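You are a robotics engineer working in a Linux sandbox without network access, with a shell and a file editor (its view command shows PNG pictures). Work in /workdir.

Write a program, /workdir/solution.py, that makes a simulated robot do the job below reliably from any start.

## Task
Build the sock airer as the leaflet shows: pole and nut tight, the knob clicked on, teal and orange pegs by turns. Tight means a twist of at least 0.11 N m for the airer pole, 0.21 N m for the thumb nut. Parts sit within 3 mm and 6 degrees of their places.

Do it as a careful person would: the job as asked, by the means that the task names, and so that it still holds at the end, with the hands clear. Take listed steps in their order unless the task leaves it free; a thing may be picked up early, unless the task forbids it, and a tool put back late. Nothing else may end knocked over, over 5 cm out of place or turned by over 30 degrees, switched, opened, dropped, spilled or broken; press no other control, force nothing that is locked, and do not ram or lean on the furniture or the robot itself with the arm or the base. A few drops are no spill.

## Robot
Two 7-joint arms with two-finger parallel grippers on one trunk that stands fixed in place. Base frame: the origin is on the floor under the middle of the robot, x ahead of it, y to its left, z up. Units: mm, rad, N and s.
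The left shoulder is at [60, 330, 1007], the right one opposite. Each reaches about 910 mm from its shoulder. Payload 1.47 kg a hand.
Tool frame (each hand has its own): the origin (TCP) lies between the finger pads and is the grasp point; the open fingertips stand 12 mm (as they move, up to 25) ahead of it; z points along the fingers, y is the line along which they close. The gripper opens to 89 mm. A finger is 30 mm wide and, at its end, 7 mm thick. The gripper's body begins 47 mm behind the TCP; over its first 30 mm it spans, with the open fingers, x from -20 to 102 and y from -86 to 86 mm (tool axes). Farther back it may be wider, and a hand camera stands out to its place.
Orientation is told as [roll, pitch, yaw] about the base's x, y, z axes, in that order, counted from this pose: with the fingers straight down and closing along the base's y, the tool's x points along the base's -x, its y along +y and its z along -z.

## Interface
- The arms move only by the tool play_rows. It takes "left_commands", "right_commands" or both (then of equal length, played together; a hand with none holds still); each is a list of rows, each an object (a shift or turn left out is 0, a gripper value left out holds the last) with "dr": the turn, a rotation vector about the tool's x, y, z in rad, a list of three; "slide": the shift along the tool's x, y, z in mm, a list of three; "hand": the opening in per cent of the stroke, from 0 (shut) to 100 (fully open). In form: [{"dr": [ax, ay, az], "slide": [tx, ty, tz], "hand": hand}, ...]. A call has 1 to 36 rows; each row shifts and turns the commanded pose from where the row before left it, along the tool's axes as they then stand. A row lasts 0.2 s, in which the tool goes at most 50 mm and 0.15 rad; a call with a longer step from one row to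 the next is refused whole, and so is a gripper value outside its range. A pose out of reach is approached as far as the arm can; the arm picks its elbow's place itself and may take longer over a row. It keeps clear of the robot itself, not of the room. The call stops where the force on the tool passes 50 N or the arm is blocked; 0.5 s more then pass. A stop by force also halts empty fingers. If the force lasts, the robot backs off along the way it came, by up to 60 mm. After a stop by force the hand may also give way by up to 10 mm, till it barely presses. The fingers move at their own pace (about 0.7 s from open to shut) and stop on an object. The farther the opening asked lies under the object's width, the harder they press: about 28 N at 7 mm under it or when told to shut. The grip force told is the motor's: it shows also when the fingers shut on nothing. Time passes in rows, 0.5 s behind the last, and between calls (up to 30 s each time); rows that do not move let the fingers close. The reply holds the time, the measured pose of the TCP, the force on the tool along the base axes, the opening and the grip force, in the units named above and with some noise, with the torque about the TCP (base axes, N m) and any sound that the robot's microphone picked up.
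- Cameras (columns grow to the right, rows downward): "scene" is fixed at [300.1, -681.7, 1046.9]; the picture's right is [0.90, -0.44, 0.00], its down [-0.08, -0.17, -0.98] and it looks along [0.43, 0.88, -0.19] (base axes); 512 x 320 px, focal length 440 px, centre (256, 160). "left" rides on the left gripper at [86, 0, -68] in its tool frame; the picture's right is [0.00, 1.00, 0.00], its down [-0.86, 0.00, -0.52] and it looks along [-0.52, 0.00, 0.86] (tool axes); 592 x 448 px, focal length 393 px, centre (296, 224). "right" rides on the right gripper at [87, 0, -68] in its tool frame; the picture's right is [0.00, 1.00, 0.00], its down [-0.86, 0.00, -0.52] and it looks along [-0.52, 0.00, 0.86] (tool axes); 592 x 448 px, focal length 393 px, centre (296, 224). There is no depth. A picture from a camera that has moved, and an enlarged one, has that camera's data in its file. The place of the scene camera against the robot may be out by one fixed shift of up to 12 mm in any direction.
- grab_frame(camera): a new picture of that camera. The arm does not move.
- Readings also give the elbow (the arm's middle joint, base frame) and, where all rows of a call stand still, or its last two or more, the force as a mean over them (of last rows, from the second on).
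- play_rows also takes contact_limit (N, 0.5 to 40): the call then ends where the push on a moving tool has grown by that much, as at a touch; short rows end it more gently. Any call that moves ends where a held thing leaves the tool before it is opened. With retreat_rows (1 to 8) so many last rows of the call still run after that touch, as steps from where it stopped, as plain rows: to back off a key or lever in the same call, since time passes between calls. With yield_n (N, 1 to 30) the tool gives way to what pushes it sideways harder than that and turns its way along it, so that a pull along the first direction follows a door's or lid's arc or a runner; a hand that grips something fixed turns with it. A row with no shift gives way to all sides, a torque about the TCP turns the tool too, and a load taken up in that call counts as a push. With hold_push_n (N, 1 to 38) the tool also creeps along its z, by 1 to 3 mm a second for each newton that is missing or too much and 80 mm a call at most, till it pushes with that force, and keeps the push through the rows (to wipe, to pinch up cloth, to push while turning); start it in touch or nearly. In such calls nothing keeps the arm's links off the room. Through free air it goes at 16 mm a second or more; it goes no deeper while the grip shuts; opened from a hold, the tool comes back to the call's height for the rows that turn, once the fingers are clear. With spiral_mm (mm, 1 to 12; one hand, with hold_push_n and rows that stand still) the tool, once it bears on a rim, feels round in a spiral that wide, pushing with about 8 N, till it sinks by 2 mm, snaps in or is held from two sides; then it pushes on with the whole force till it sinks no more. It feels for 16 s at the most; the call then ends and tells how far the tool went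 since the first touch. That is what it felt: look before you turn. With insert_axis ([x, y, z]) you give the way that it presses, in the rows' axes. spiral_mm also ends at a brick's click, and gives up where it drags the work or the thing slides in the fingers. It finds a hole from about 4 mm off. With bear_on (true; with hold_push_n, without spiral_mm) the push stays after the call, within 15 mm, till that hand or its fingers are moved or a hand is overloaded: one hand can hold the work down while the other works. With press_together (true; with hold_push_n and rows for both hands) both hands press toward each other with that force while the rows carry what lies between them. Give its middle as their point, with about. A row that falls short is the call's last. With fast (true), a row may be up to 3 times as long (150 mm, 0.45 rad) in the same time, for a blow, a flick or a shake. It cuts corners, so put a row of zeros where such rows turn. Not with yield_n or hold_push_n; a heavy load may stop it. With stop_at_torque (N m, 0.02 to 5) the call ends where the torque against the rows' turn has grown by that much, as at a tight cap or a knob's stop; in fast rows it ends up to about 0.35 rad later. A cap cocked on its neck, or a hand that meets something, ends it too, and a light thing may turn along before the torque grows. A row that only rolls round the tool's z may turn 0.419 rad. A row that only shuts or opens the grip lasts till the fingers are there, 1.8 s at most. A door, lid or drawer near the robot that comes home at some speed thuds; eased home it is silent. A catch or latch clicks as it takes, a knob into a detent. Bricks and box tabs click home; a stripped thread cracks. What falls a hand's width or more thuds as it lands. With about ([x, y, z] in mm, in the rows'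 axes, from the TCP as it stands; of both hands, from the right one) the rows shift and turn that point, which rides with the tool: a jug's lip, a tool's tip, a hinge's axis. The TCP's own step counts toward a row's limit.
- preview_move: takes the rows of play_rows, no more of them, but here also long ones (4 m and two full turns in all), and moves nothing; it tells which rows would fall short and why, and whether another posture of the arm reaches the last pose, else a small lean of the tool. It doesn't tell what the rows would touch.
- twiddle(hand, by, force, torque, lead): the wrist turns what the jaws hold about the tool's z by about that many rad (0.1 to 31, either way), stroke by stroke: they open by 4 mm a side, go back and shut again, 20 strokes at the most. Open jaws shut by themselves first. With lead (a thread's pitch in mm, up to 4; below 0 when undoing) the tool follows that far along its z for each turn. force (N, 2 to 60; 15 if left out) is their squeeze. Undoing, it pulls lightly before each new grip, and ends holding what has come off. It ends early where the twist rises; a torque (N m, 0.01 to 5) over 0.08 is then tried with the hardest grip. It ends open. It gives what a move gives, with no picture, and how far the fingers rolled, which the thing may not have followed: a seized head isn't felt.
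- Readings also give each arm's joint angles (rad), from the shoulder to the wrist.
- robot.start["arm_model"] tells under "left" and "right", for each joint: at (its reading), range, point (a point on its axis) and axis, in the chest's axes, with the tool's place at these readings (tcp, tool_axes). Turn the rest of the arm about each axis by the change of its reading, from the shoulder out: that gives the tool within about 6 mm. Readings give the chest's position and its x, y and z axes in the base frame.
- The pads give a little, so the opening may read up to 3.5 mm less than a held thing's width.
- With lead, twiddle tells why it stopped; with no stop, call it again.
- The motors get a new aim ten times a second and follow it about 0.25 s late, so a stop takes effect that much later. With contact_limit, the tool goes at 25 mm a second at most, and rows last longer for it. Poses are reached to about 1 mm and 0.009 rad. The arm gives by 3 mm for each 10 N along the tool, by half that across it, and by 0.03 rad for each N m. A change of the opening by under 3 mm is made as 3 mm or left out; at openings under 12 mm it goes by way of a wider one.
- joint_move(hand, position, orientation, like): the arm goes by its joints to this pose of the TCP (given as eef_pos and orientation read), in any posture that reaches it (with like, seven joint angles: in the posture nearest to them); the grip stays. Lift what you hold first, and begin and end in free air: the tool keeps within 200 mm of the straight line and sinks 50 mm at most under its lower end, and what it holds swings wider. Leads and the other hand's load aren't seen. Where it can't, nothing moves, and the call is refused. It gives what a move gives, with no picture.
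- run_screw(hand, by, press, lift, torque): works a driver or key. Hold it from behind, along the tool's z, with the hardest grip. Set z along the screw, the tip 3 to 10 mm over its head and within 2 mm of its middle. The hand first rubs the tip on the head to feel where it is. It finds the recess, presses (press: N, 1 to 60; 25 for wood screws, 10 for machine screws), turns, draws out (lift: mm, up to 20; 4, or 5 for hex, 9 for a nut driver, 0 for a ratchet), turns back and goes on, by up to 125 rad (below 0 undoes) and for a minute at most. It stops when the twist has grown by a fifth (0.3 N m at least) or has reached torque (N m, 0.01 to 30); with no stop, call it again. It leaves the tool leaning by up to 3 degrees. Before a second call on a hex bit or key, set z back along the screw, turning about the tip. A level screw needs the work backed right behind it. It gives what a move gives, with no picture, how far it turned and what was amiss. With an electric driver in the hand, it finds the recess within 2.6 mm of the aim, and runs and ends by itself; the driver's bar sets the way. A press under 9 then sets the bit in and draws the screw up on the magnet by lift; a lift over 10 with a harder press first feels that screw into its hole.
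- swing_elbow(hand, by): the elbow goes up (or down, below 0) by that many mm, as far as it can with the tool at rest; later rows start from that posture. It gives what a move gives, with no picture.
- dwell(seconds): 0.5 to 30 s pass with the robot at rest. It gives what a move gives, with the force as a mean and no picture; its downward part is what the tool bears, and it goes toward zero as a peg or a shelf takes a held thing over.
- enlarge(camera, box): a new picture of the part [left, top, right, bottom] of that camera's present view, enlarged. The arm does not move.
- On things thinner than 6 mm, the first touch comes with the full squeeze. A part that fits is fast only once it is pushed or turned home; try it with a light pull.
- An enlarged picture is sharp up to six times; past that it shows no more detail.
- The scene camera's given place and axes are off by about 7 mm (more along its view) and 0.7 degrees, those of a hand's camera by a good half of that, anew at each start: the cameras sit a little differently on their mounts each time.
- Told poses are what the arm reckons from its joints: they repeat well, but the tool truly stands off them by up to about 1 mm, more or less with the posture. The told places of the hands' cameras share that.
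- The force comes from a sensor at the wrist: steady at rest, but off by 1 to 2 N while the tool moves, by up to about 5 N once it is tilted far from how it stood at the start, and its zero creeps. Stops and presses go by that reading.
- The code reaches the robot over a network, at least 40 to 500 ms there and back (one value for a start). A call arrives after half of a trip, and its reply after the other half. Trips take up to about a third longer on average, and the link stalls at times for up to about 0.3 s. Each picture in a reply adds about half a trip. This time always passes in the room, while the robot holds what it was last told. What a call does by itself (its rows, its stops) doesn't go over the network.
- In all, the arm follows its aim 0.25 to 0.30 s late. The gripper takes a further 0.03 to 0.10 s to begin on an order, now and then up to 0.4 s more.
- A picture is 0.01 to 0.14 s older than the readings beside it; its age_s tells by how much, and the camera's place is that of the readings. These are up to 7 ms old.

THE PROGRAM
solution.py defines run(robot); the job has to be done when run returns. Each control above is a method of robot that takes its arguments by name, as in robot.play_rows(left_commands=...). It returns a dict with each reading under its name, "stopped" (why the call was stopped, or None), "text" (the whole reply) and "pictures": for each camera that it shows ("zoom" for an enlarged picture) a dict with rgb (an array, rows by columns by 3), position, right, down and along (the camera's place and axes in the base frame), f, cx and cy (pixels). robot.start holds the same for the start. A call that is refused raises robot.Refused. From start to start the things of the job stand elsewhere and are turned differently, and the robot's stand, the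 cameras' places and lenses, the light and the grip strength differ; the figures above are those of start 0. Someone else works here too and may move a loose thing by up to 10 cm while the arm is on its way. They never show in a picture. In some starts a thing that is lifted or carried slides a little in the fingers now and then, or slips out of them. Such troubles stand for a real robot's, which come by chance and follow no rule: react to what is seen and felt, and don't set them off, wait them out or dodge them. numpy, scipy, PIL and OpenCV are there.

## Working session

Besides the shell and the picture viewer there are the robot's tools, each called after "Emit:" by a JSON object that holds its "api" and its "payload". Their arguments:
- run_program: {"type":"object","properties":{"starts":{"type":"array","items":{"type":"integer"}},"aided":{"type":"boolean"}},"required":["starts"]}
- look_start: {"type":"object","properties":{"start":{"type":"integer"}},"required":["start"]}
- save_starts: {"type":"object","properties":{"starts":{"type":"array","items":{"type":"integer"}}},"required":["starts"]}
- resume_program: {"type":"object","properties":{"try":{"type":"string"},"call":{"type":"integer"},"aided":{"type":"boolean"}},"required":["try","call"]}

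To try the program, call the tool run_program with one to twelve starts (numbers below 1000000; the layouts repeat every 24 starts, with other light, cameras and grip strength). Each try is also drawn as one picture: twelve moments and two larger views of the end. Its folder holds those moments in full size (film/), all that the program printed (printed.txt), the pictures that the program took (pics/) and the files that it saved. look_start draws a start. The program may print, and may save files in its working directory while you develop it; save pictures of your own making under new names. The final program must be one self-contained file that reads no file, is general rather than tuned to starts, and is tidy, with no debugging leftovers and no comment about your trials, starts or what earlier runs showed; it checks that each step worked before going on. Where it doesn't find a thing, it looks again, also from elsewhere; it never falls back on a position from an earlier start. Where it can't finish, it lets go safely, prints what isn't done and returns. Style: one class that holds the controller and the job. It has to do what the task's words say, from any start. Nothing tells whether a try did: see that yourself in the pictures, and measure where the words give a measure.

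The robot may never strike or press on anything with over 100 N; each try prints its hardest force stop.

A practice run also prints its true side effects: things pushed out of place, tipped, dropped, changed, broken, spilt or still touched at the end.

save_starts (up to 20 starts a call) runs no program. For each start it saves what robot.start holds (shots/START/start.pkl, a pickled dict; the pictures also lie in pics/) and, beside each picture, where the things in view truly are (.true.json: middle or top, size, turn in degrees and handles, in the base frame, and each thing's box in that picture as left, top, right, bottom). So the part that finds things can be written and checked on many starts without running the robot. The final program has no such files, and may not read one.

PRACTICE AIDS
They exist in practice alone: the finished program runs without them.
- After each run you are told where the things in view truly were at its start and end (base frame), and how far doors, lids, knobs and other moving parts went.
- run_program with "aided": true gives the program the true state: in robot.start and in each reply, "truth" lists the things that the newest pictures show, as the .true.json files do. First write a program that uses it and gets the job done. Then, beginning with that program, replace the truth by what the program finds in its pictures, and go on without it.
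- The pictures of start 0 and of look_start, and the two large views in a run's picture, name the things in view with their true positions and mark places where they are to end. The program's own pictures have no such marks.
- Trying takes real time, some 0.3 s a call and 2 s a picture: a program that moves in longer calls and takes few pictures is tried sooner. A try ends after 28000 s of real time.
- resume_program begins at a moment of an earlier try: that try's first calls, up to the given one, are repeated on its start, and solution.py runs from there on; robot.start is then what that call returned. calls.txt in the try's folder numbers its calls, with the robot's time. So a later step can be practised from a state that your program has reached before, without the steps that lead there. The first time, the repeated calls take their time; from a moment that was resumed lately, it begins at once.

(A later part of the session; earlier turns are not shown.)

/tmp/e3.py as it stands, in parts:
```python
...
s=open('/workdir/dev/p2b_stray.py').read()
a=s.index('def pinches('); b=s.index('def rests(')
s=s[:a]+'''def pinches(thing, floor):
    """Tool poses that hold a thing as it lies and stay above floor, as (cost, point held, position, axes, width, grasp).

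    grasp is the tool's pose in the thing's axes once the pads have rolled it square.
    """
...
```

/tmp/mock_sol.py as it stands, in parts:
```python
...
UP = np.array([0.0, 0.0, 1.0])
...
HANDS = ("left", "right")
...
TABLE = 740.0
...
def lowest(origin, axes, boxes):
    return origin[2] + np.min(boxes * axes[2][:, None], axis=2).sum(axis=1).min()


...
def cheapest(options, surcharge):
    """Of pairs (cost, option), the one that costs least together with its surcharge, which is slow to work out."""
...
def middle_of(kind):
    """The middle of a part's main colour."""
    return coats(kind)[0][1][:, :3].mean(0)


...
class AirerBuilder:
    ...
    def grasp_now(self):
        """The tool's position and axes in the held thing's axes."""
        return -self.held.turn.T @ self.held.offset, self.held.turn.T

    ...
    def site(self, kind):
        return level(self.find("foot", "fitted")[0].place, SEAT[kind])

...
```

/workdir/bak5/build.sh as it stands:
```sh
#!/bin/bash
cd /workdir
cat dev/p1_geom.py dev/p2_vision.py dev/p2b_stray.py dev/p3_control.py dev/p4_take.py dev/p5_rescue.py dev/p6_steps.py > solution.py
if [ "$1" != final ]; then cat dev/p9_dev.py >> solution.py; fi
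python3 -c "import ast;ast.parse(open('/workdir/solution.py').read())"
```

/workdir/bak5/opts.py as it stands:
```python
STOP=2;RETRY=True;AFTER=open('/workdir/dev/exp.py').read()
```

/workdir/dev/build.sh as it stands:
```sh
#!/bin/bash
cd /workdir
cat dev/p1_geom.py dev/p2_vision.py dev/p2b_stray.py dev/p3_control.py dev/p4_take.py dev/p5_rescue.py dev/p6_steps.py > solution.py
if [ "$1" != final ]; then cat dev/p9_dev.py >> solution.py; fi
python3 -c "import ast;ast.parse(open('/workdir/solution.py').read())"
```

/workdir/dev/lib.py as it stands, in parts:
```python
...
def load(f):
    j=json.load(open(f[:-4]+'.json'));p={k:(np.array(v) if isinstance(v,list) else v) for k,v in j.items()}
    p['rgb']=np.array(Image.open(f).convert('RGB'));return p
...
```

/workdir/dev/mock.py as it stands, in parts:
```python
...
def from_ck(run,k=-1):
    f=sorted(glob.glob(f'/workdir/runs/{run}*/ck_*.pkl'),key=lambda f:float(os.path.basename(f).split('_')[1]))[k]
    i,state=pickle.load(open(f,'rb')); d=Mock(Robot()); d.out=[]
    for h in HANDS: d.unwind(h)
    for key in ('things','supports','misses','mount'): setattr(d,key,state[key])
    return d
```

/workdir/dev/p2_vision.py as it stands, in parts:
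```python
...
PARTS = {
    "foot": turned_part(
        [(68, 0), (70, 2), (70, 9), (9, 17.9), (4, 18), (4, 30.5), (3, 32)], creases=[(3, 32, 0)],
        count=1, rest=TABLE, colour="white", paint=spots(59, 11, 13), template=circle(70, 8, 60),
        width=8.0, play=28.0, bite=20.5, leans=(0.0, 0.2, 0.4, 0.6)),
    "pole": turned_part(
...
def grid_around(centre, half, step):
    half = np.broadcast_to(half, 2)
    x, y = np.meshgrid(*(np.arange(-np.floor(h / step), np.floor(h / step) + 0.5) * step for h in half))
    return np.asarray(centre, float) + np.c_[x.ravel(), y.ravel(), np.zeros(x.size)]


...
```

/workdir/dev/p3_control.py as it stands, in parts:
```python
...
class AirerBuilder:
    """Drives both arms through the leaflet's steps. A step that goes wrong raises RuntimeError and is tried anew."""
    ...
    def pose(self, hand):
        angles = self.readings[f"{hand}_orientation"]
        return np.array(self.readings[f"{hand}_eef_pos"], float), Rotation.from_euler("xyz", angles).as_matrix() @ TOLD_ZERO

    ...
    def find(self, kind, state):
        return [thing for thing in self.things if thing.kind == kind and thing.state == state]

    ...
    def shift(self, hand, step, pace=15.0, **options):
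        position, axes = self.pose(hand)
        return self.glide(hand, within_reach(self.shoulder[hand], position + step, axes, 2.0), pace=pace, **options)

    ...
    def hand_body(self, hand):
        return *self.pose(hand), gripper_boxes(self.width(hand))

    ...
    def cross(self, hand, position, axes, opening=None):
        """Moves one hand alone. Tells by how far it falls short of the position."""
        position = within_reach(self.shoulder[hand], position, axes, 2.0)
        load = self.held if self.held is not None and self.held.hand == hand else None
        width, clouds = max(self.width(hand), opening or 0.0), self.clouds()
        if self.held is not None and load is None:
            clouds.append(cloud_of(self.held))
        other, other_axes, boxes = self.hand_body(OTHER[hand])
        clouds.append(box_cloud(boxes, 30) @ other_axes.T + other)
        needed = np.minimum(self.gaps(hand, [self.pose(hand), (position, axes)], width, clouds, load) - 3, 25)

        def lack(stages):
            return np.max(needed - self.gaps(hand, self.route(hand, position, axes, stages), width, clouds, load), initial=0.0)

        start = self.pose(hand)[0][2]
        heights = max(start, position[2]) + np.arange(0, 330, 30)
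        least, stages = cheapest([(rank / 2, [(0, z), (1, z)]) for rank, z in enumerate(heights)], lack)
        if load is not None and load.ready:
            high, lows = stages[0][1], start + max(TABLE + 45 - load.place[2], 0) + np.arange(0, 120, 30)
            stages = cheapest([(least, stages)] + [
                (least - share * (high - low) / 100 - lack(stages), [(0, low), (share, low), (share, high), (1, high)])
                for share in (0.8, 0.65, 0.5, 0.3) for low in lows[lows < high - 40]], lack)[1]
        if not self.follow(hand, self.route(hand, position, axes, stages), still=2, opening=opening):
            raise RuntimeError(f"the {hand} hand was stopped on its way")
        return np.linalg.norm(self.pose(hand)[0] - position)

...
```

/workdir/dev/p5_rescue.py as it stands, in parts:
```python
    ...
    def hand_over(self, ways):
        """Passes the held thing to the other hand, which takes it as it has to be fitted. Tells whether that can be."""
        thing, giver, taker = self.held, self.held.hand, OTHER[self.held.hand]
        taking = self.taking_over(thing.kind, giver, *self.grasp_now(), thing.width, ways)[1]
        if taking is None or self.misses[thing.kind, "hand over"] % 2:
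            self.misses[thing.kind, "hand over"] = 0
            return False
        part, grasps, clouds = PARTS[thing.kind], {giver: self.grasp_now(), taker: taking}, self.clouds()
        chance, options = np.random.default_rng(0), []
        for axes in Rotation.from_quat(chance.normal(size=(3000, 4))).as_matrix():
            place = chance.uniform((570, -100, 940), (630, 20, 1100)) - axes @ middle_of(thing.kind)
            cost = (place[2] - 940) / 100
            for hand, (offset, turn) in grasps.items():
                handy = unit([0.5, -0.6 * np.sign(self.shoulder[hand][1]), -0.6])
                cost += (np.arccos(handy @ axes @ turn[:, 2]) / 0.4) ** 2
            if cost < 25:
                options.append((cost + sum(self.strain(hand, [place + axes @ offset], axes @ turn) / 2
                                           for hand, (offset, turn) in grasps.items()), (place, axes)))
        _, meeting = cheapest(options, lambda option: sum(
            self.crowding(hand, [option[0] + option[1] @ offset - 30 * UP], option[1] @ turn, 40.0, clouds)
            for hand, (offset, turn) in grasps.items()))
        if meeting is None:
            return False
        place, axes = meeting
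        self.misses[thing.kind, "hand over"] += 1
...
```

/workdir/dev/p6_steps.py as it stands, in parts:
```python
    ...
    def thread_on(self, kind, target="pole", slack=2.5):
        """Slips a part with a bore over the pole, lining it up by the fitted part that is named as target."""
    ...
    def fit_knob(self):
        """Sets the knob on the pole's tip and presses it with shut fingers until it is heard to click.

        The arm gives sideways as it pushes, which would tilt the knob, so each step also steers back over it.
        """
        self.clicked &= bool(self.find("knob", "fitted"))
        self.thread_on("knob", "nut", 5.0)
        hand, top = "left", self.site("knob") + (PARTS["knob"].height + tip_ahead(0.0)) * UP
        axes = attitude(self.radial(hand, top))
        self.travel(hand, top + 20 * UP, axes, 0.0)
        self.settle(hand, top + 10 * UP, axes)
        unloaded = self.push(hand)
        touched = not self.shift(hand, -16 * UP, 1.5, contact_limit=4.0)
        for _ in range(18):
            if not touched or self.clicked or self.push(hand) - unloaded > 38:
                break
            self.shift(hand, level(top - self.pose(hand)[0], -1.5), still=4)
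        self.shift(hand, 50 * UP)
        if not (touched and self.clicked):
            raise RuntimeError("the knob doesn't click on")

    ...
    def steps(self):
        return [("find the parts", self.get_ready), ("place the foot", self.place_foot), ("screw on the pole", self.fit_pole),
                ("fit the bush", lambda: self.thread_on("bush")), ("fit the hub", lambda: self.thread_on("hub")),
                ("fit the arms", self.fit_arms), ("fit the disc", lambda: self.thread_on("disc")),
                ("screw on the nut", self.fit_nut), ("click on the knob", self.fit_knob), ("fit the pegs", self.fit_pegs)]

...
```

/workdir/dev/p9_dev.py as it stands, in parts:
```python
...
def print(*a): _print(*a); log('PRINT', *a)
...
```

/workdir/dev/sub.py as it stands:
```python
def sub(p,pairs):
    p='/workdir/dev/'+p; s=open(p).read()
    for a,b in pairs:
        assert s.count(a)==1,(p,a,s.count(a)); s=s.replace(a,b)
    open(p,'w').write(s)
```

```bash
cd /workdir && cat dev/mock.py && cat dev/sub.py && cat dev/lg.sh dev/ev.sh && ls runs | tail -15
```

```text
import os,sys,pickle,glob,time,traceback
os.system('cd /workdir && cat dev/p1_geom.py dev/p2_vision.py dev/p2b_stray.py dev/p3_control.py dev/p4_take.py dev/p5_rescue.py dev/p6_steps.py > /tmp/mock_sol.py')
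exec(compile(open('/tmp/mock_sol.py').read(),'/tmp/mock_sol.py','exec'))
np.set_printoptions(precision=2,suppress=True,linewidth=170)
class Robot:
    class Refused(Exception): pass
    def __init__(s):
        s.start=pickle.load(open(sorted(glob.glob('/workdir/shots/*/start.pkl'))[0],'rb')); s.r=dict(s.start); s.next_width=None; s.rows=0
    def play_rows(s,left_commands=None,right_commands=None,**k):
        h='left' if left_commands else 'right'
        p=np.array(s.r[h+'_eef_pos'],float); R=Rotation.from_euler('xyz',s.r[h+'_orientation']).as_matrix()@TOLD_ZERO
        for row in left_commands or right_commands:
            s.rows+=1
            assert np.linalg.norm(row.get('slide',[0,0,0]))<=50 and np.linalg.norm(row.get('dr',[0,0,0]))<=.15,row
            p=p+R@np.array(row.get('slide',[0,0,0]),float); R=R@rot(row.get('dr',[0,0,0]))
            if 'hand' in row:
                assert 0<=row['hand']<=100
                s.r[h+'_grip_width']=row['hand']*STROKE/100 if row['hand'] or s.next_width is None else s.next_width
        s.r[h+'_eef_pos']=p.tolist(); s.r[h+'_orientation']=Rotation.from_matrix(R@TOLD_ZERO).as_euler('xyz').tolist()
        s.r[h+'_joint angles']=PLAIN_POSTURE
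        return {**s.r,'stopped':None,'text':''}
    def dwell(s,**k): return {**s.r,'stopped':None,'text':''}
    def joint_move(s,hand,position,orientation,like):
        s.r[hand+'_eef_pos']=position; s.r[hand+'_orientation']=orientation; return s.dwell()
def fit(views,kind,place,axes,*a,**k): return SimpleNamespace(place=place,axes=axes,support=1.,count=300)
def desc(hand,d):
    p,R=d.pose(hand); return f"{hand[0]}{p.round().astype(int)} lean={np.arccos(-R[2,2]):.2f} roll={wrap(heading_and_lean(R)[0]-d.radial(hand,p)):.1f} spare={d.spare(hand,p,R):.0f}"
class Mock(AirerBuilder):
    def look(s,*a): return None
    def close_on(s,hand,thing,position,width,play,back):
        s.robot.next_width=width-1; super().close_on(hand,thing,position,width,play,back); s.last=thing
        cl=[c for c in s.clouds(thing)]
        s.out.append(f"GRIP {desc(hand,s)} w={width} gap={s.gaps(hand,[s.pose(hand)],width+10,cl).min():.0f}")
    def hand_over(s,ways):
        s.robot.next_width=PARTS[s.held.kind].width-1; oh=s.hold; 
        def hold(hand,*a):
            if hand!=s.held.hand: s.out.append('OVER '+desc('left',s)+' '+desc('right',s))
            oh(hand,*a)
        s.hold=hold
        try: return super().hand_over(ways)
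        finally: del s.hold
    def let_go(s,hand,*a,**k):
        s.out.append(f"LAY {desc(hand,s)} tilt={np.degrees(np.arccos(s.held.axes[2,2])):.0f}"); super().let_go(hand,*a,**k)
    def locate(s,kind,lead,axes):
        t=s.last; s.look_round(lead,60); axes=t.axes
        if kind in TWO_FACED and axes[2,2]<0: t.place,axes=t.place+PARTS[kind].height*axes[:,2],axes@FINGERS_DOWN
        th=new_thing(kind,t.place,axes,'stray'); th.place=th.place-(cloud_of(th)[:,2].min()-TABLE)*UP; s.things.append(th)
for run in sys.argv[1:]:
    for f in sorted(glob.glob(f'/workdir/runs/031_start{run}/case_*.loc')):
        kind,place,axes,sup=pickle.load(open(f,'rb'))
        if sup<.55: continue
        c=pickle.load(open(f[:-4]+'.pkl','rb'))
        ck=pickle.load(open(min(glob.glob(os.path.dirname(f)+'/ck_*'),key=lambda f:float(os.path.basename(f).split('_')[1])),'rb'))[1]
        d=Mock(Robot()); d.out=[]; d.supports=supports_under(ck['things'])
        for h in HANDS: d.unwind(h)
        d.things=[new_thing(t.kind,t.place,t.axes,t.state) for t in c['things']]
        th=new_thing(kind,place,axes,'stray')
        if kind in TWO_FACED and axes[2,2]<0: th.place,th.axes=place+PARTS[kind].height*axes[:,2],axes@FINGERS_DOWN
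        above=cloud_of(th)[:,2].min()-TABLE; th.place=th.place-(above if above<1.5 else 0)*UP
        d.things=[t for t in d.things if t.kind!=kind or t.state=='fitted' or kind in PEGS+('arm',)]+[th]
        goal=d.site(kind) if kind not in PEGS else level(eye_of(d.find('arm','fitted')[0]),SEAT[kind])
        t0=time.process_time(); head=f'{run}/{f[-5]} {kind} {th.place.round().astype(int)} tilt={np.degrees(np.arccos(th.axes[2,2])):.0f}'
        try:
            got,_=d.fetch(kind,goal,67 if kind in PEGS else 30); res='ok' if got is th or got.home is None else 'OTHER'
        except RuntimeError as e: res=str(e)
        except Exception: res=traceback.format_exc()[-600:]
        print(f"{head} -> {res} cpu={time.process_time()-t0:.0f} rows={d.robot.rows}",*d.out,sep='\n     ',flush=True)
def from_ck(run,k=-1):
    f=sorted(glob.glob(f'/workdir/runs/{run}*/ck_*.pkl'),key=lambda f:float(os.path.basename(f).split('_')[1]))[k]
    i,state=pickle.load(open(f,'rb')); d=Mock(Robot()); d.out=[]
    for h in HANDS: d.unwind(h)
    for key in ('things','supports','misses','mount'): setattr(d,key,state[key])
    return d
def sub(p,pairs):
    p='/workdir/dev/'+p; s=open(p).read()
    for a,b in pairs:
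        assert s.count(a)==1,(p,a,s.count(a)); s=s.replace(a,b)
    open(p,'w').write(s)
#!/bin/bash
# usage: lg.sh run [from-pattern] : compact log
sed -n "/${2:-.}/,\$p" /workdir/runs/$1*/log.txt | sed -E "${T:-s/ T=\[[^]]*\]//;} ${Q:-s/ q=\[[^]]*\]//;}"' s/: the force on the tool changed.*//; s/ t=[0-9.]+ r[0-9.]+//; s/\{.contact_limit.: ([0-9.]+)\}/L\1/; s/stopped in row/stop/; s/ \((left|right) hand\)//; s/  +/ /g' | cut -c1-${W:-200}
#!/bin/bash
grep -E "DROP |LOC|SEARCH|SNATCH|LAY|OVER|PRINT|TAKE.*stray|STOCK|BUG|leant" runs/$1*/log.txt | sed -E 's/STOCK.*missing/STOCK missing/; s/array//g; s/ +/ /g; s/Setback while trying to //' | uniq | grep -v "missing \[\]" | cut -c1-${W:-130}
033_start66
033_start67
033_start68
033_start81
034_start100
034_start101
034_start102
034_start103
034_start104
034_start105
034_start106
034_start107
038_start106
039_start106
040_start106
```

```bash
cd /workdir && cat > /tmp/e1.py <<'EOF'
exec(open('/workdir/dev/sub.py').read())
sub('p3_control.py',[('''        least, stages = cheapest([(rank / 2, [(0, z), (1, z)]) for rank, z in enumerate(heights)], lack)
        if load is not None and load.ready:
            high, lows = stages[0][1], start + max(TABLE + 45 - load.place[2], 0) + np.arange(0, 120, 30)
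            stages = cheapest([(least, stages)] + [
                (least - share * (high - low) / 100 - lack(stages), [(0, low), (share, low), (share, high), (1, high)])
                for share in (0.8, 0.65, 0.5, 0.3) for low in lows[lows < high - 40]], lack)[1]
''','''        stages = cheapest([(rank / 2, [(0, z), (1, z)]) for rank, z in enumerate(heights)], lack)[1]
        if load is not None and load.ready:
            high, lows = stages[0][1], start + max(TABLE + 45 - load.place[2], 0) + np.arange(0, 120, 30)
            rising_late = [(share * (low - high) / 100, [(0, low), (share, low), (share, high), (1, high)])
                           for share in (0.8, 0.65, 0.5, 0.3) for low in lows[lows < high - 40]]
            stages = cheapest([(0.0, stages)] + rising_late, lack)[1]
''')])
EOF
python3 /tmp/e1.py && sed -n 1,110p dev/p2_vision.py; ls runs/034_start106/ck_*
```

```text
# ---------------------------------------------------------------- the parts
# A part's origin is the middle of its lowest face (an arm's: the tip of its tenon), z points up.
# An outline is a table of edge samples: point, tangent, outward normal, and the sign of the
# brightness step along the normal (0 where either may occur).

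SOCKET, SOCKET_RADIUS, HUB_HEIGHT = 10.5, 20.0, 24.0
ARM_LENGTH, ARM_HEIGHT, TENON = 95.0, 30.0, 18.0
POLE_LENGTH, PEG_SHANK = 186.0, 57.0
PITCH = 1.25
THREAD = {"pole": 3.5, "nut": 7.5}  # how far above its seat a threaded part rests before it is turned
PEGS = ("orange peg", "teal peg")
TWO_FACED = ("bush", "disc")  # the same either way up


def circle(radius, z, count, sign=0, x=0.0):
    a = (np.arange(count) + 0.5) * 2 * np.pi / count
    c, s, o = np.cos(a), np.sin(a), np.zeros(count)
    return np.c_[x + radius * c, radius * s, o + z, -s, c, o, c, s, o, o + sign]


def segment(a, b, normal, count, sign=0):
    a, b = np.array(a, float), np.array(b, float)
    along = np.linspace(0, 1, count)[:, None]
    return np.c_[a + along * (b - a), np.tile(np.r_[unit(b - a), normal, sign], (count, 1))]


def placed(outline, axes, origin=0.0):
    return np.c_[outline[:, :3] @ axes.T + origin, outline[:, 3:6] @ axes.T, outline[:, 6:9] @ axes.T, outline[:, 9]]


def turned_outline(part, eye):
    """The silhouette of a turned part, and its marked creases, as seen from the point eye."""
    radii, heights = np.array(part.profile, float).T
    rims = [circle(r, z, int(np.clip(5 * r, 32, 90))) for r, z in part.profile + part.bore]
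    distance = np.hypot(eye[0], eye[1])
    for (r0, z0), (r1, z1) in zip(part.profile, part.profile[1:]):
        if z1 - z0 > 4 and r0 == r1 and distance > r0:
            count = int((z1 - z0) * distance / np.linalg.norm(eye - z1 * UP) / 1.5) + 2
            for side in (-1, 1):
                out = toward(bearing(eye) + side * np.arccos(r0 / distance))
                rims.append(segment(r0 * out + (z0 + 1) * UP, r0 * out + (z1 - 1) * UP, out, min(count, 30)))
    creases = [circle(r, z, int(np.clip(5 * r, 32, 90)), sign) for r, z, sign in part.creases]
    is_rim = np.arange(sum(map(len, rims + creases))) < sum(map(len, rims))
    outline = np.vstack(rims + creases)
    points = outline[:, :3]
    hole = max([r for r, _ in part.bore], default=-1.0)

    def pierces(steps):
        probe = points[:, None] + unit(eye - points)[:, None] * steps[:, None]
        r, z = np.hypot(probe[..., 0], probe[..., 1]), probe[..., 2]
        body = (r < np.interp(z, heights, radii) - 0.02) & (z > 0.02) & (z < heights[-1] - 0.02)
        if part.bore:
            body &= (r > hole + 0.02) & ((r > hole + 1) | ((z > part.bore[0][1]) & (z < part.bore[-1][1])))
        return body.any(axis=1)

    in_front = pierces(np.geomspace(0.3, 1.2 * max(heights[-1], 2 * radii.max()), 40))
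    return outline[~in_front & ~(is_rim & pierces(-np.geomspace(0.3, 2.0, 4)))]


def hub_outline():
    half, inset = SOCKET / 2, SOCKET / 2 - 1.2
    sides = [segment((s * half, -inset, 0), (s * half, inset, 0), (s, 0, 0), 4, 1) for s in (-1, 1)]
    sides += [segment((-inset, s * half, 0), (inset, s * half, 0), (0, s, 0), 4, 1) for s in (-1, 1)]
    socket = placed(np.vstack(sides), UPRIGHT, np.array([SOCKET_RADIUS, 0, HUB_HEIGHT]))
    rims = [circle(29.5, HUB_HEIGHT, 60), circle(5.5, HUB_HEIGHT, 16, 1)]
    return np.vstack(rims + [placed(socket, yawed(k * np.pi / 3)) for k in range(6)])


def arm_outline(eye=None):
    """The top of an arm, and its tenon where the eye looks at that end."""
    ring = circle(10.95, ARM_HEIGHT - 0.3, 48, x=ARM_LENGTH)
    edges = [ring[ring[:, 0] > ARM_LENGTH - 8], circle(7.2, ARM_HEIGHT, 32, 1, ARM_LENGTH)]
    edges += [segment((-3, 4.8 * s, ARM_HEIGHT - 0.3), (82, 4.8 * s, ARM_HEIGHT - 0.3), (0, s, 0), 24) for s in (-1, 1)]
    edges.append(segment((-4.7, -3.5, ARM_HEIGHT - 0.3), (-4.7, 3.5, ARM_HEIGHT - 0.3), (-1, 0, 0), 10))
    if eye is not None and eye[0] < -20:
        edges += [segment((-4.8, 4.9 * s, 4), (-4.8, 4.9 * s, ARM_HEIGHT - 2), (0, s, 0), 12) for s in (-1, 1)]
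        edges.append(segment((-5, -3.5, 2), (-5, 3.5, 2), (-1, 0, 0), 10))
    return np.vstack(edges)


def tumbled_arm_outline(eye):
    """The edges of an arm as seen from any side."""
    top, side = ARM_HEIGHT - 0.2, 4.8
    corners = np.array([(85, 0, top), (-side, 0, top), (-side, 0, 1), (side, 0, 1), (side, 0, TENON + 0.2), (85, 0, TENON + 0.2)])
    across = np.array([0, side, 0])
    edges = [segment(a + s * across, b + s * across, (0, s, 0), int(np.linalg.norm(b - a) / 4) + 4)[1:-1]
             for a, b in zip(corners, corners[1:]) for s in (-1, 1)]
    edges += [segment(corner - across, corner + across, UP, 7)[1:-1] for corner in corners[1:4]]
    ring = SimpleNamespace(profile=[(10.9, 0), (10.9, 12)], bore=[(6.5, 0), (6.5, 12)], creases=[])
    centre = np.array([ARM_LENGTH, 0, TENON])
    ring = placed(turned_outline(ring, eye - centre), UPRIGHT, centre)[::2]
    outline = np.vstack(edges + [ring[ring[:, 0] > 86]])
    return outline[~screened(eye, outline[:, :3], 0.0, UPRIGHT, PARTS["arm"].boxes[:2] * 0.97 + 0.3)]


def outline_of(kind, eye, tumbled=False):
    """The edges of a part as seen from the point eye, in the part's axes. A tumbled part may show any side."""
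    if kind == "arm":
        return tumbled_arm_outline(eye) if tumbled else arm_outline(eye)
    if kind == "hub" and eye[2] > HUB_HEIGHT + 20 * tumbled:
        return np.vstack([hub_outline(), turned_outline(PARTS[kind], eye)]) if tumbled else hub_outline()
    return turned_outline(PARTS[kind], eye)


def spots(radius, z, count=8, x=0.0):
    return circle(radius, z, count, x=x)[:, :3]


runs/034_start106/ck_140.8_540.1_-171.2.pkl
runs/034_start106/ck_170.1_589.6_-499.2.pkl
runs/034_start106/ck_341.9_531.9_-499.8.pkl
runs/034_start106/ck_391.0_537.9_219.2.pkl
runs/034_start106/ck_442.2_587.9_-499.8.pkl
runs/034_start106/ck_478.6_580.2_-499.8.pkl
runs/034_start106/ck_514.2_597.2_-499.9.pkl
runs/034_start106/ck_552.4_623.9_-499.9.pkl
runs/034_start106/ck_589.5_554.2_-499.9.pkl
runs/034_start106/ck_627.0_544.3_-499.9.pkl
runs/034_start106/ck_666.9_632.6_-499.9.pkl
runs/034_start106/ck_677.6_549.0_-499.9.pkl
runs/034_start106/ck_718.8_540.0_220.5.pkl
runs/034_start106/ck_950.4_550.9_-500.0.pkl
```

```bash
cd /workdir && cat > dev/tlow.py <<'EOF'
import sys
runs=sys.argv[1:]; sys.argv=sys.argv[:1]
exec(open('/workdir/dev/mock.py').read())
class M(Mock):
    def route(s,hand,position,axes,stages):
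        s.stages=stages; return super().route(hand,position,axes,stages)
    def cross(s,hand,position,axes,opening=None):
        t=time.process_time(); a=s.pose(hand)[0]; load=s.held; r0=s.robot.rows
        if load is not None and load.hand==hand: z0=load.place[2]
        r=super().cross(hand,position,axes,opening)
        if load is not None and load.hand==hand:
            print(f"  {load.kind:10s} {hand[0]} {a.round().astype(int)}->{position.round().astype(int)} part z {z0:.0f}: ",[(sh,int(z-a[2]+z0)) for sh,z in s.stages],f"rows={s.robot.rows-r0} cpu={time.process_time()-t:.1f}")
        return r
    def inspect(s): pass
    def screw(s,kind,*a): s.find(kind,'fitted')[0].place=s.site(kind)
    def tighten_pole(s): pass
    def fit_knob(s): s.thread_on('knob','nut',5.)
    def let_go(s,hand,*a,**k): AirerBuilder.let_go(s,hand,*a,**k)
for run in runs:
    d=from_ck(run,0); d.__class__=M; print(run)
    for name,step in d.steps()[1:]: step()
EOF
(python3 dev/tlow.py 034_start106 > /tmp/l1.txt 2>&1 & python3 dev/tlow.py 034_start101 > /tmp/l2.txt 2>&1; wait); cat /tmp/l1.txt; tail -n 22 /tmp/l2.txt
```

```text
034_start106
  foot       l [712 166 798]->[590 220 798] part z 752:  [(0, 752), (1, 752)] rows=9 cpu=0.0
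  pole       r [ 801 -125  926]->[514 141 932] part z 776:  [(0, 812), (1, 812)] rows=25 cpu=0.1
  bush       r [794 -63 808]->[562 191 986] part z 776:  [(0, 815), (0.8, 815), (0.8, 954), (1, 954)] rows=29 cpu=0.1
  hub        l [676 -17 798]->[541 205 984] part z 768:  [(0, 785), (0.5, 785), (0.5, 954), (1, 954)] rows=26 cpu=0.2
  arm        l [571 424 820]->[575 148 962] part z 775:  [(0, 976), (1, 976)] rows=29 cpu=0.5
  arm        l [607 446 820]->[605 291 962] part z 775:  [(0, 815), (0.8, 815), (0.8, 916), (1, 916)] rows=52 cpu=0.2
  arm        l [643 468 820]->[644 171 962] part z 775:  [(0, 946), (1, 946)] rows=26 cpu=0.5
  arm        l [678 489 820]->[535 269 962] part z 775:  [(0, 947), (1, 947)] rows=43 cpu=0.8
  arm        l [712 510 820]->[521 197 962] part z 775:  [(0, 977), (1, 977)] rows=34 cpu=0.6
  arm        l [747 530 820]->[659 243 962] part z 775:  [(0, 815), (0.5, 815), (0.5, 917), (1, 917)] rows=61 cpu=0.5
  disc       r [782   2 805]->[543 203 983] part z 776:  [(0, 875), (0.3, 875), (0.3, 954), (1, 954)] rows=27 cpu=0.6
  nut        r [532  41 801]->[555 183 987] part z 768:  [(0, 954), (1, 954)] rows=18 cpu=0.5
  knob       l [527 -93 804]->[557 227 990] part z 768:  [(0, 785), (0.3, 785), (0.3, 954), (1, 954)] rows=27 cpu=0.6
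  orange peg r [ 691 -197  879]->[ 440  157 1009] part z 789:  [(0, 849), (0.8, 849), (0.8, 919), (1, 919)] rows=30 cpu=0.3
  teal peg   l [ 653 -191  879]->[ 522  127 1009] part z 789:  [(0, 849), (0.65, 849), (0.65, 948), (1, 948)] rows=30 cpu=0.4
  orange peg r [ 650 -157  879]->[ 637  114 1009] part z 789:  [(0, 849), (0.8, 849), (0.8, 918), (1, 918)] rows=24 cpu=0.3
  teal peg   l [ 650 -114  879]->[ 650  254 1009] part z 789:  [(0, 819), (0.5, 819), (0.5, 949), (1, 949)] rows=33 cpu=0.5
  orange peg l [ 690 -113  879]->[ 565  332 1009] part z 789:  [(0, 879), (0.5, 879), (0.5, 1008), (1, 1008)] rows=43 cpu=0.9
  teal peg   r [ 690 -155  879]->[ 482  253 1009] part z 789:  [(0, 849), (0.5, 849), (0.5, 979), (1, 979)] rows=41 cpu=0.6
034_start101
  nut        l [536 110 800]->[597 -18 784] part z 768:  [(0, 767), (1, 767)] rows=11 cpu=0.1
  foot       l [716 162 798]->[610 180 798] part z 752:  [(0, 752), (1, 752)] rows=8 cpu=0.0
  pole       r [ 771 -133  926]->[530 105 932] part z 776:  [(0, 812), (1, 812)] rows=23 cpu=0.1
  bush       r [777 -72 808]->[581 153 986] part z 776:  [(0, 815), (0.8, 815), (0.8, 954), (1, 954)] rows=27 cpu=0.1
  hub        r [686   3 798]->[587 134 984] part z 768:  [(0, 815), (0.65, 815), (0.65, 954), (1, 954)] rows=28 cpu=0.1
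  arm        l [573 486 820]->[591 110 962] part z 775:  [(0, 815), (0.3, 815), (0.3, 977), (1, 977)] rows=37 cpu=0.5
  arm        l [611 502 820]->[629 250 962] part z 775:  [(0, 815), (0.8, 815), (0.8, 917), (1, 917)] rows=50 cpu=0.2
  arm        l [651 516 820]->[661 128 962] part z 775:  [(0, 815), (0.3, 815), (0.3, 977), (1, 977)] rows=37 cpu=0.5
  arm        l [689 532 820]->[559 232 962] part z 775:  [(0, 815), (0.5, 815), (0.5, 947), (1, 947)] rows=45 cpu=0.4
  arm        l [728 545 820]->[539 161 962] part z 775:  [(0, 815), (0.3, 815), (0.3, 947), (1, 947)] rows=37 cpu=0.5
  arm        l [765 561 820]->[681 199 962] part z 775:  [(0, 815), (0.5, 815), (0.5, 917), (1, 917)] rows=61 cpu=0.5
  disc       r [774  -5 805]->[562 165 983] part z 776:  [(0, 984), (1, 984)] rows=27 cpu=0.6
  nut        r [596 -21 800]->[573 146 987] part z 768:  [(0, 954), (1, 954)] rows=19 cpu=0.8
  knob       l [539 -61 804]->[577 189 990] part z 768:  [(0, 954), (1, 954)] rows=23 cpu=0.8
  orange peg r [ 695 -158  879]->[ 457  126 1009] part z 789:  [(0, 849), (0.8, 849), (0.8, 919), (1, 919)] rows=27 cpu=0.3
  teal peg   l [ 657 -170  879]->[ 536   91 1009] part z 789:  [(0, 849), (0.65, 849), (0.65, 949), (1, 949)] rows=29 cpu=0.4
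  orange peg l [ 641 -134  879]->[ 648  122 1009] part z 789:  [(0, 849), (0.8, 849), (0.8, 919), (1, 919)] rows=24 cpu=0.3
  teal peg   l [ 624 -101  879]->[ 673  211 1009] part z 789:  [(0, 879), (0.5, 879), (0.5, 949), (1, 949)] rows=30 cpu=0.8
  orange peg l [662 -85 879]->[ 592  294 1009] part z 789:  [(0, 879), (0.5, 879), (0.5, 1009), (1, 1009)] rows=39 cpu=0.9
  teal peg   r [ 678 -119  879]->[ 505  219 1009] part z 789:  [(0, 789), (0.3, 789), (0.3, 979), (1, 979)] rows=33 cpu=0.7
```

```bash
cd /workdir && ls -d runs/031* | tr '\n' ' ' && python3 dev/mock.py $(ls -d runs/031* | sed 's/.*start//' | head -3) 2>&1 | grep -E "OVER|->" | cut -c1-150 | head -40
```

```text
runs/031_start40 runs/031_start41 runs/031_start42 runs/031_start43 runs/031_start44 runs/031_start45 runs/031_start46 runs/031_start48 runs/031_start53 41/0 arm [598 602 746] tilt=1 -> ok cpu=0 rows=37
41/1 orange peg [606 -66 745] tilt=87 ->  is None else 'OTHER'
41/2 teal peg [ 665 -101  766] tilt=21 -> ok cpu=0 rows=52
41/3 orange peg [ 681 -139  744] tilt=1 -> ok cpu=0 rows=53
41/4 teal peg [ 563 -198  745] tilt=87 ->  is None else 'OTHER'
42/0 arm [638 280 741] tilt=10 -> ok cpu=0 rows=46
42/1 arm [725 419 750] tilt=89 ->  is None else 'OTHER'
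42/2 arm [529 494 796] tilt=180 ->  is None else 'OTHER'
42/3 disc [800  34 748] tilt=0 -> ok cpu=1 rows=46
42/4 nut [533 122 755] tilt=176 -> ok cpu=3 rows=512
42/5 knob [ 622 -238  768] tilt=146 -> ok cpu=4 rows=557
```

```bash
cd /workdir && python3 dev/mock.py 41 2>&1 | sed -n 3,22p | cut -c1-170
```

```text
41/1 orange peg [606 -66 745] tilt=87 ->  is None else 'OTHER'
          ~~~~~~~^^^^^^^^^^^^^^^^^^^^^^^^^^^^^^^^^^^^^^
  File "/tmp/mock_sol.py", line 1304, in fetch
    elif not self.hand_over(ways):
             ~~~~~~~~~~~~~~^^^^^^
  File "/workdir/dev/mock.py", line 40, in hand_over
    try: return super().hand_over(ways)
                ~~~~~~~~~~~~~~~~~^^^^^^
  File "/tmp/mock_sol.py", line 1591, in hand_over
    if found.support > 0.5 and (len(found.seen) == 2 or np.linalg.norm(found.place - thing.place) < 8):
                                    ^^^^^^^^^^
AttributeError: 'types.SimpleNamespace' object has no attribute 'seen'
 cpu=2 rows=140
     GRIP r[608 -68 769] lean=0.05 roll=1.3 spare=106 w=11.2 gap=15
41/2 teal peg [ 665 -101  766] tilt=21 -> ok cpu=0 rows=52
     GRIP l[ 650 -129  850] lean=0.57 roll=-0.1 spare=72 w=18.0 gap=17
41/3 orange peg [ 681 -139  744] tilt=1 -> ok cpu=0 rows=53
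     GRIP l[ 680 -136  834] lean=0.55 roll=-0.3 spare=61 w=18.0 gap=7
41/4 teal peg [ 563 -198  745] tilt=87 ->  is None else 'OTHER'
          ~~~~~~~^^^^^^^^^^^^^^^^^^^^^^^^^^^^^^^^^^^^^^
```

```bash
cd /workdir && cat > /tmp/e1.py <<'EOF'
exec(open('/workdir/dev/sub.py').read())
sub('mock.py',[("support=1.,count=300)","support=1.,count=300,seen=[0,0])"),
("s.out.append('OVER '+","s.out.append(f'OVER at {s.held.place.round()} low={min(lowest(*s.hand_body(h)) for h in HANDS):.0f} '+")])
sub('p5_rescue.py',[('''            place = chance.uniform((570, -100, 940), (630, 20, 1100)) - axes @ middle_of(thing.kind)
            cost = (place[2] - 940) / 100
''','''            middle = chance.uniform((590, -120, 870), (700, 20, 1080))
            place, cost = middle - axes @ middle_of(thing.kind), (middle[2] - 870) / 40 + (700 - middle[0]) / 50
'''),
("size=(3000, 4)","size=(6000, 4)"),
("            if cost < 25:\n                options.append((cost + sum(","            if cost < 28:\n                options.append((cost + sum("),
('''        part, grasps, clouds = PARTS[thing.kind], {giver: self.grasp_now(), taker: taking}, self.clouds()
''','''        part, grasps = PARTS[thing.kind], {giver: self.grasp_now(), taker: taking}
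        clouds = self.clouds() + [grid_around((650, -50, TABLE), 250, 15)]
''')])
EOF
python3 /tmp/e1.py; for r in 41 42 43 44 45 46; do python3 dev/mock.py $r > /tmp/m$r.txt 2>&1 & done; wait; cat /tmp/m4[1-6].txt | grep -E "OVER|->" | grep -v "rows=[0-9][0-9]$" | cut -c1-170
```

```text
41/1 orange peg [606 -66 745] tilt=87 -> ok cpu=3 rows=188
     OVER at [ 741. -128.  904.] low=890 l[667 -98 945] lean=1.48 roll=-0.8 spare=157 r[ 739 -146  921] lean=0.88 roll=-0.9 spare=39
41/4 teal peg [ 563 -198  745] tilt=87 -> ok cpu=3 rows=178
     OVER at [ 646. -110.  856.] low=843 l[660 -58 927] lean=1.14 roll=-0.9 spare=79 r[ 650 -121  886] lean=1.38 roll=1.1 spare=128
43/0 pole [625  63 797] tilt=107 -> ok cpu=4 rows=184
     OVER at [684. -30. 843.] low=806 l[636 -66 895] lean=1.29 roll=1.4 spare=57 r[ 595 -122  921] lean=1.48 roll=1.6 spare=259
43/4 nut [725 -43 755] tilt=175 -> ok cpu=3 rows=628
43/5 knob [525 -74 751] tilt=86 -> ok cpu=2 rows=299
44/5 knob [ 556 -148  751] tilt=85 -> ok cpu=3 rows=576
45/1 arm [786 493 770] tilt=89 -> ok cpu=6 rows=347
     OVER at [684. -80. 929.] low=861 l[640 -54 939] lean=0.93 roll=0.4 spare=192 r[592 -85 891] lean=1.06 roll=-0.0 spare=268
45/2 arm [713 515 795] tilt=180 -> ok cpu=3 rows=376
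     OVER at [ 682.  -61. 1041.] low=901 l[ 669  -13 1024] lean=1.47 roll=-0.5 spare=92 r[642 -51 986] lean=1.67 roll=0.4 spare=154
45/5 knob [525  72 754] tilt=95 -> ok cpu=5 rows=519
```

```bash
cd /workdir && printf "STOP=9;RETRY=True;AFTER=''\nDROPS={}\n" > dev/opts.py && dev/build.sh && mkdir -p bak7 && cp dev/p*.py bak7/
```

```text
(no output)
```

Emit:
{"api": "resume_program", "payload": {"try": "034_start106", "call": 312}}

```text
start 106: the program ran to its end; ended at 1009 s after 33 calls; force stops 0; side effects: none; picture: runs/041_start106/film.png
truly, at the start (base frame, mm): airer foot middle [711.0, 163.0, 756.0], turned -63.0 degrees; bearing bush middle [796.0, -61.0, 753.0], turned -81.0 degrees; airer hub middle [678.0, -20.0, 752.0], turned -84.0 degrees; airer arm middle [583.0, 402.0, 762.0], turned -58.0 degrees; dolly peg middle [654.0, -116.0, 781.0], turned -90.0 degrees; airer arm middle [619.0, 424.0, 762.0], turned -58.0 degrees; dolly peg middle [653.0, -156.0, 781.0], turned -90.0 degrees; airer arm middle [654.0, 446.0, 762.0], turned -58.0 degrees; dolly peg middle [653.0, -196.0, 781.0], turned -90.0 degrees; airer arm middle [690.0, 468.0, 762.0], turned -58.0 degrees; dolly peg middle [694.0, -116.0, 781.0], turned -90.0 degrees; airer arm middle [726.0, 490.0, 762.0], turned -58.0 degrees; dolly peg middle [693.0, -156.0, 781.0], turned -90.0 degrees; airer arm middle [762.0, 512.0, 762.0], turned -58.0 degrees; dolly peg middle [693.0, -196.0, 781.0], turned -90.0 degrees; clamp disc middle [786.0, 4.0, 753.0], turned -81.0 degrees
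truly, at the end (base frame, mm): airer foot middle [589.0, 221.0, 756.0], turned -59.0 degrees; bearing bush middle [589.0, 221.0, 868.0], turned -89.0 degrees; airer hub middle [589.0, 221.0, 885.0], turned -100.0 degrees; airer arm middle [576.0, 151.0, 894.0], turned -100.0 degrees; dolly peg middle [654.0, -116.0, 781.0], turned -90.0 degrees; airer arm middle [601.0, 290.0, 895.0], turned 80.0 degrees; dolly peg middle [653.0, -156.0, 781.0], turned -90.0 degrees; airer arm middle [642.0, 175.0, 895.0], turned -40.0 degrees; dolly peg middle [653.0, -196.0, 781.0], turned -90.0 degrees; airer arm middle [535.0, 267.0, 895.0], turned 140.0 degrees; dolly peg middle [694.0, -116.0, 781.0], turned -90.0 degrees; airer arm middle [522.0, 197.0, 894.0], turned -160.0 degrees; dolly peg middle [693.0, -156.0, 781.0], turned -90.0 degrees; airer arm middle [655.0, 245.0, 896.0], turned 20.0 degrees; clamp disc middle [588.0, 221.0, 914.0], turned -85.0 degrees; airer pole middle [589.0, 221.0, 851.0], turned -52.0 degrees
/workdir/runs/034_start106/ck_950.4_550.9_-500.0.pkl 0.19660000000004546
real 71 cpu 2
```

```bash
cd /workdir && W=190 dev/lg.sh 041_start106 'STEP' | tail -22
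```

```text
#325 play_3 l p=[586.5, 220.8, 983.8] F=[-0.6, 0.3, -0.7] w=24.0/28 held=[589.05 220.75 947.54] 
#326 play_3 l p=[587.6, 221.5, 982.5] F=[-0.8, 0.4, -0.7] w=24.0/28 held=[590.15 221.45 946.24] 
#327 play_9 l p=[587.8, 221.3, 971.6] F=[-1.2, 0.5, 2.1] w=24.0/28 held=[590.42 221.24 935.35] L6.0 
#328 play_1 l p=[587.8, 221.3, 969.5] F=[-0.8, 0.2, -0.8] w=34.4/0 
#329 play_4 l p=[587.5, 221.6, 998.6] F=[-0.9, 0.5, -0.9] w=34.4/0 
#330 play_8 l p=[589.5, 221.4, 1010.3] F=[-0.8, -0.1, 0.8] w=0.0/23 
#331 play_3 l p=[590.1, 221.2, 999.9] F=[-0.8, -0.1, 0.6] w=0.0/23 
#332 play_11 l p=[590.2, 220.1, 990.4] F=[-1.5, 0.2, 1.7] w=0.0/22 L4.0 stop 11
#333 play_5 l p=[589.9, 220.7, 990.2] F=[-0.9, -0.4, 3.6] w=0.0/22 
#334 play_5 l p=[589.7, 220.9, 990.2] F=[-1.0, -0.6, 4.9] w=0.0/22 
#335 play_5 l p=[589.7, 221.0, 990.1] F=[-1.1, -0.6, 5.9] w=0.0/22 
#336 play_5 l p=[589.9, 220.9, 990.0] F=[-1.6, -0.6, 8.5] w=0.0/22 
#337 play_5 l p=[590.2, 220.8, 990.0] F=[-2.2, -0.6, 9.9] w=0.0/22 
#338 play_5 l p=[590.3, 221.0, 989.9] F=[-2.6, -0.8, 12.5] w=0.0/22 
#339 play_5 l p=[590.1, 220.8, 989.9] F=[-1.9, -0.5, 13.4] w=0.0/22 
#340 play_5 l p=[589.9, 221.1, 989.8] F=[-1.7, -0.9, 15.9] w=0.0/22 
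#341 play_5 l p=[590.3, 220.9, 989.7] F=[-2.2, -0.3, 17.2] w=0.0/22 
#342 play_5 l p=[589.9, 221.0, 989.7] F=[-1.6, -0.4, 18.3] w=0.0/22 
#343 play_5 l p=[589.5, 220.5, 988.8] F=[-3.0, -1.1, 20.2] w=0.0/21 heard: snap
#344 play_4 l p=[587.3, 222.7, 1023.6] F=[-0.6, 0.1, 0.6] w=0.0/22 
CHECK step 9 call 345
PRINT real 71 cpu 2
```

```bash
cd /workdir && cat > /tmp/e1.py <<'EOF'
exec(open('/workdir/dev/sub.py').read())
sub('p6_steps.py',[("for _ in range(18):","for _ in range(26):"),
('''        self.shift(hand, 50 * UP)
        if not (touched''','''        self.shift(hand, 75 * UP)
        if not (touched''')])
EOF
python3 /tmp/e1.py; printf "STOP=99;RETRY=True;AFTER=''\nDROPS={}\n" > dev/opts.py && dev/build.sh
```

```text
(no output)
```

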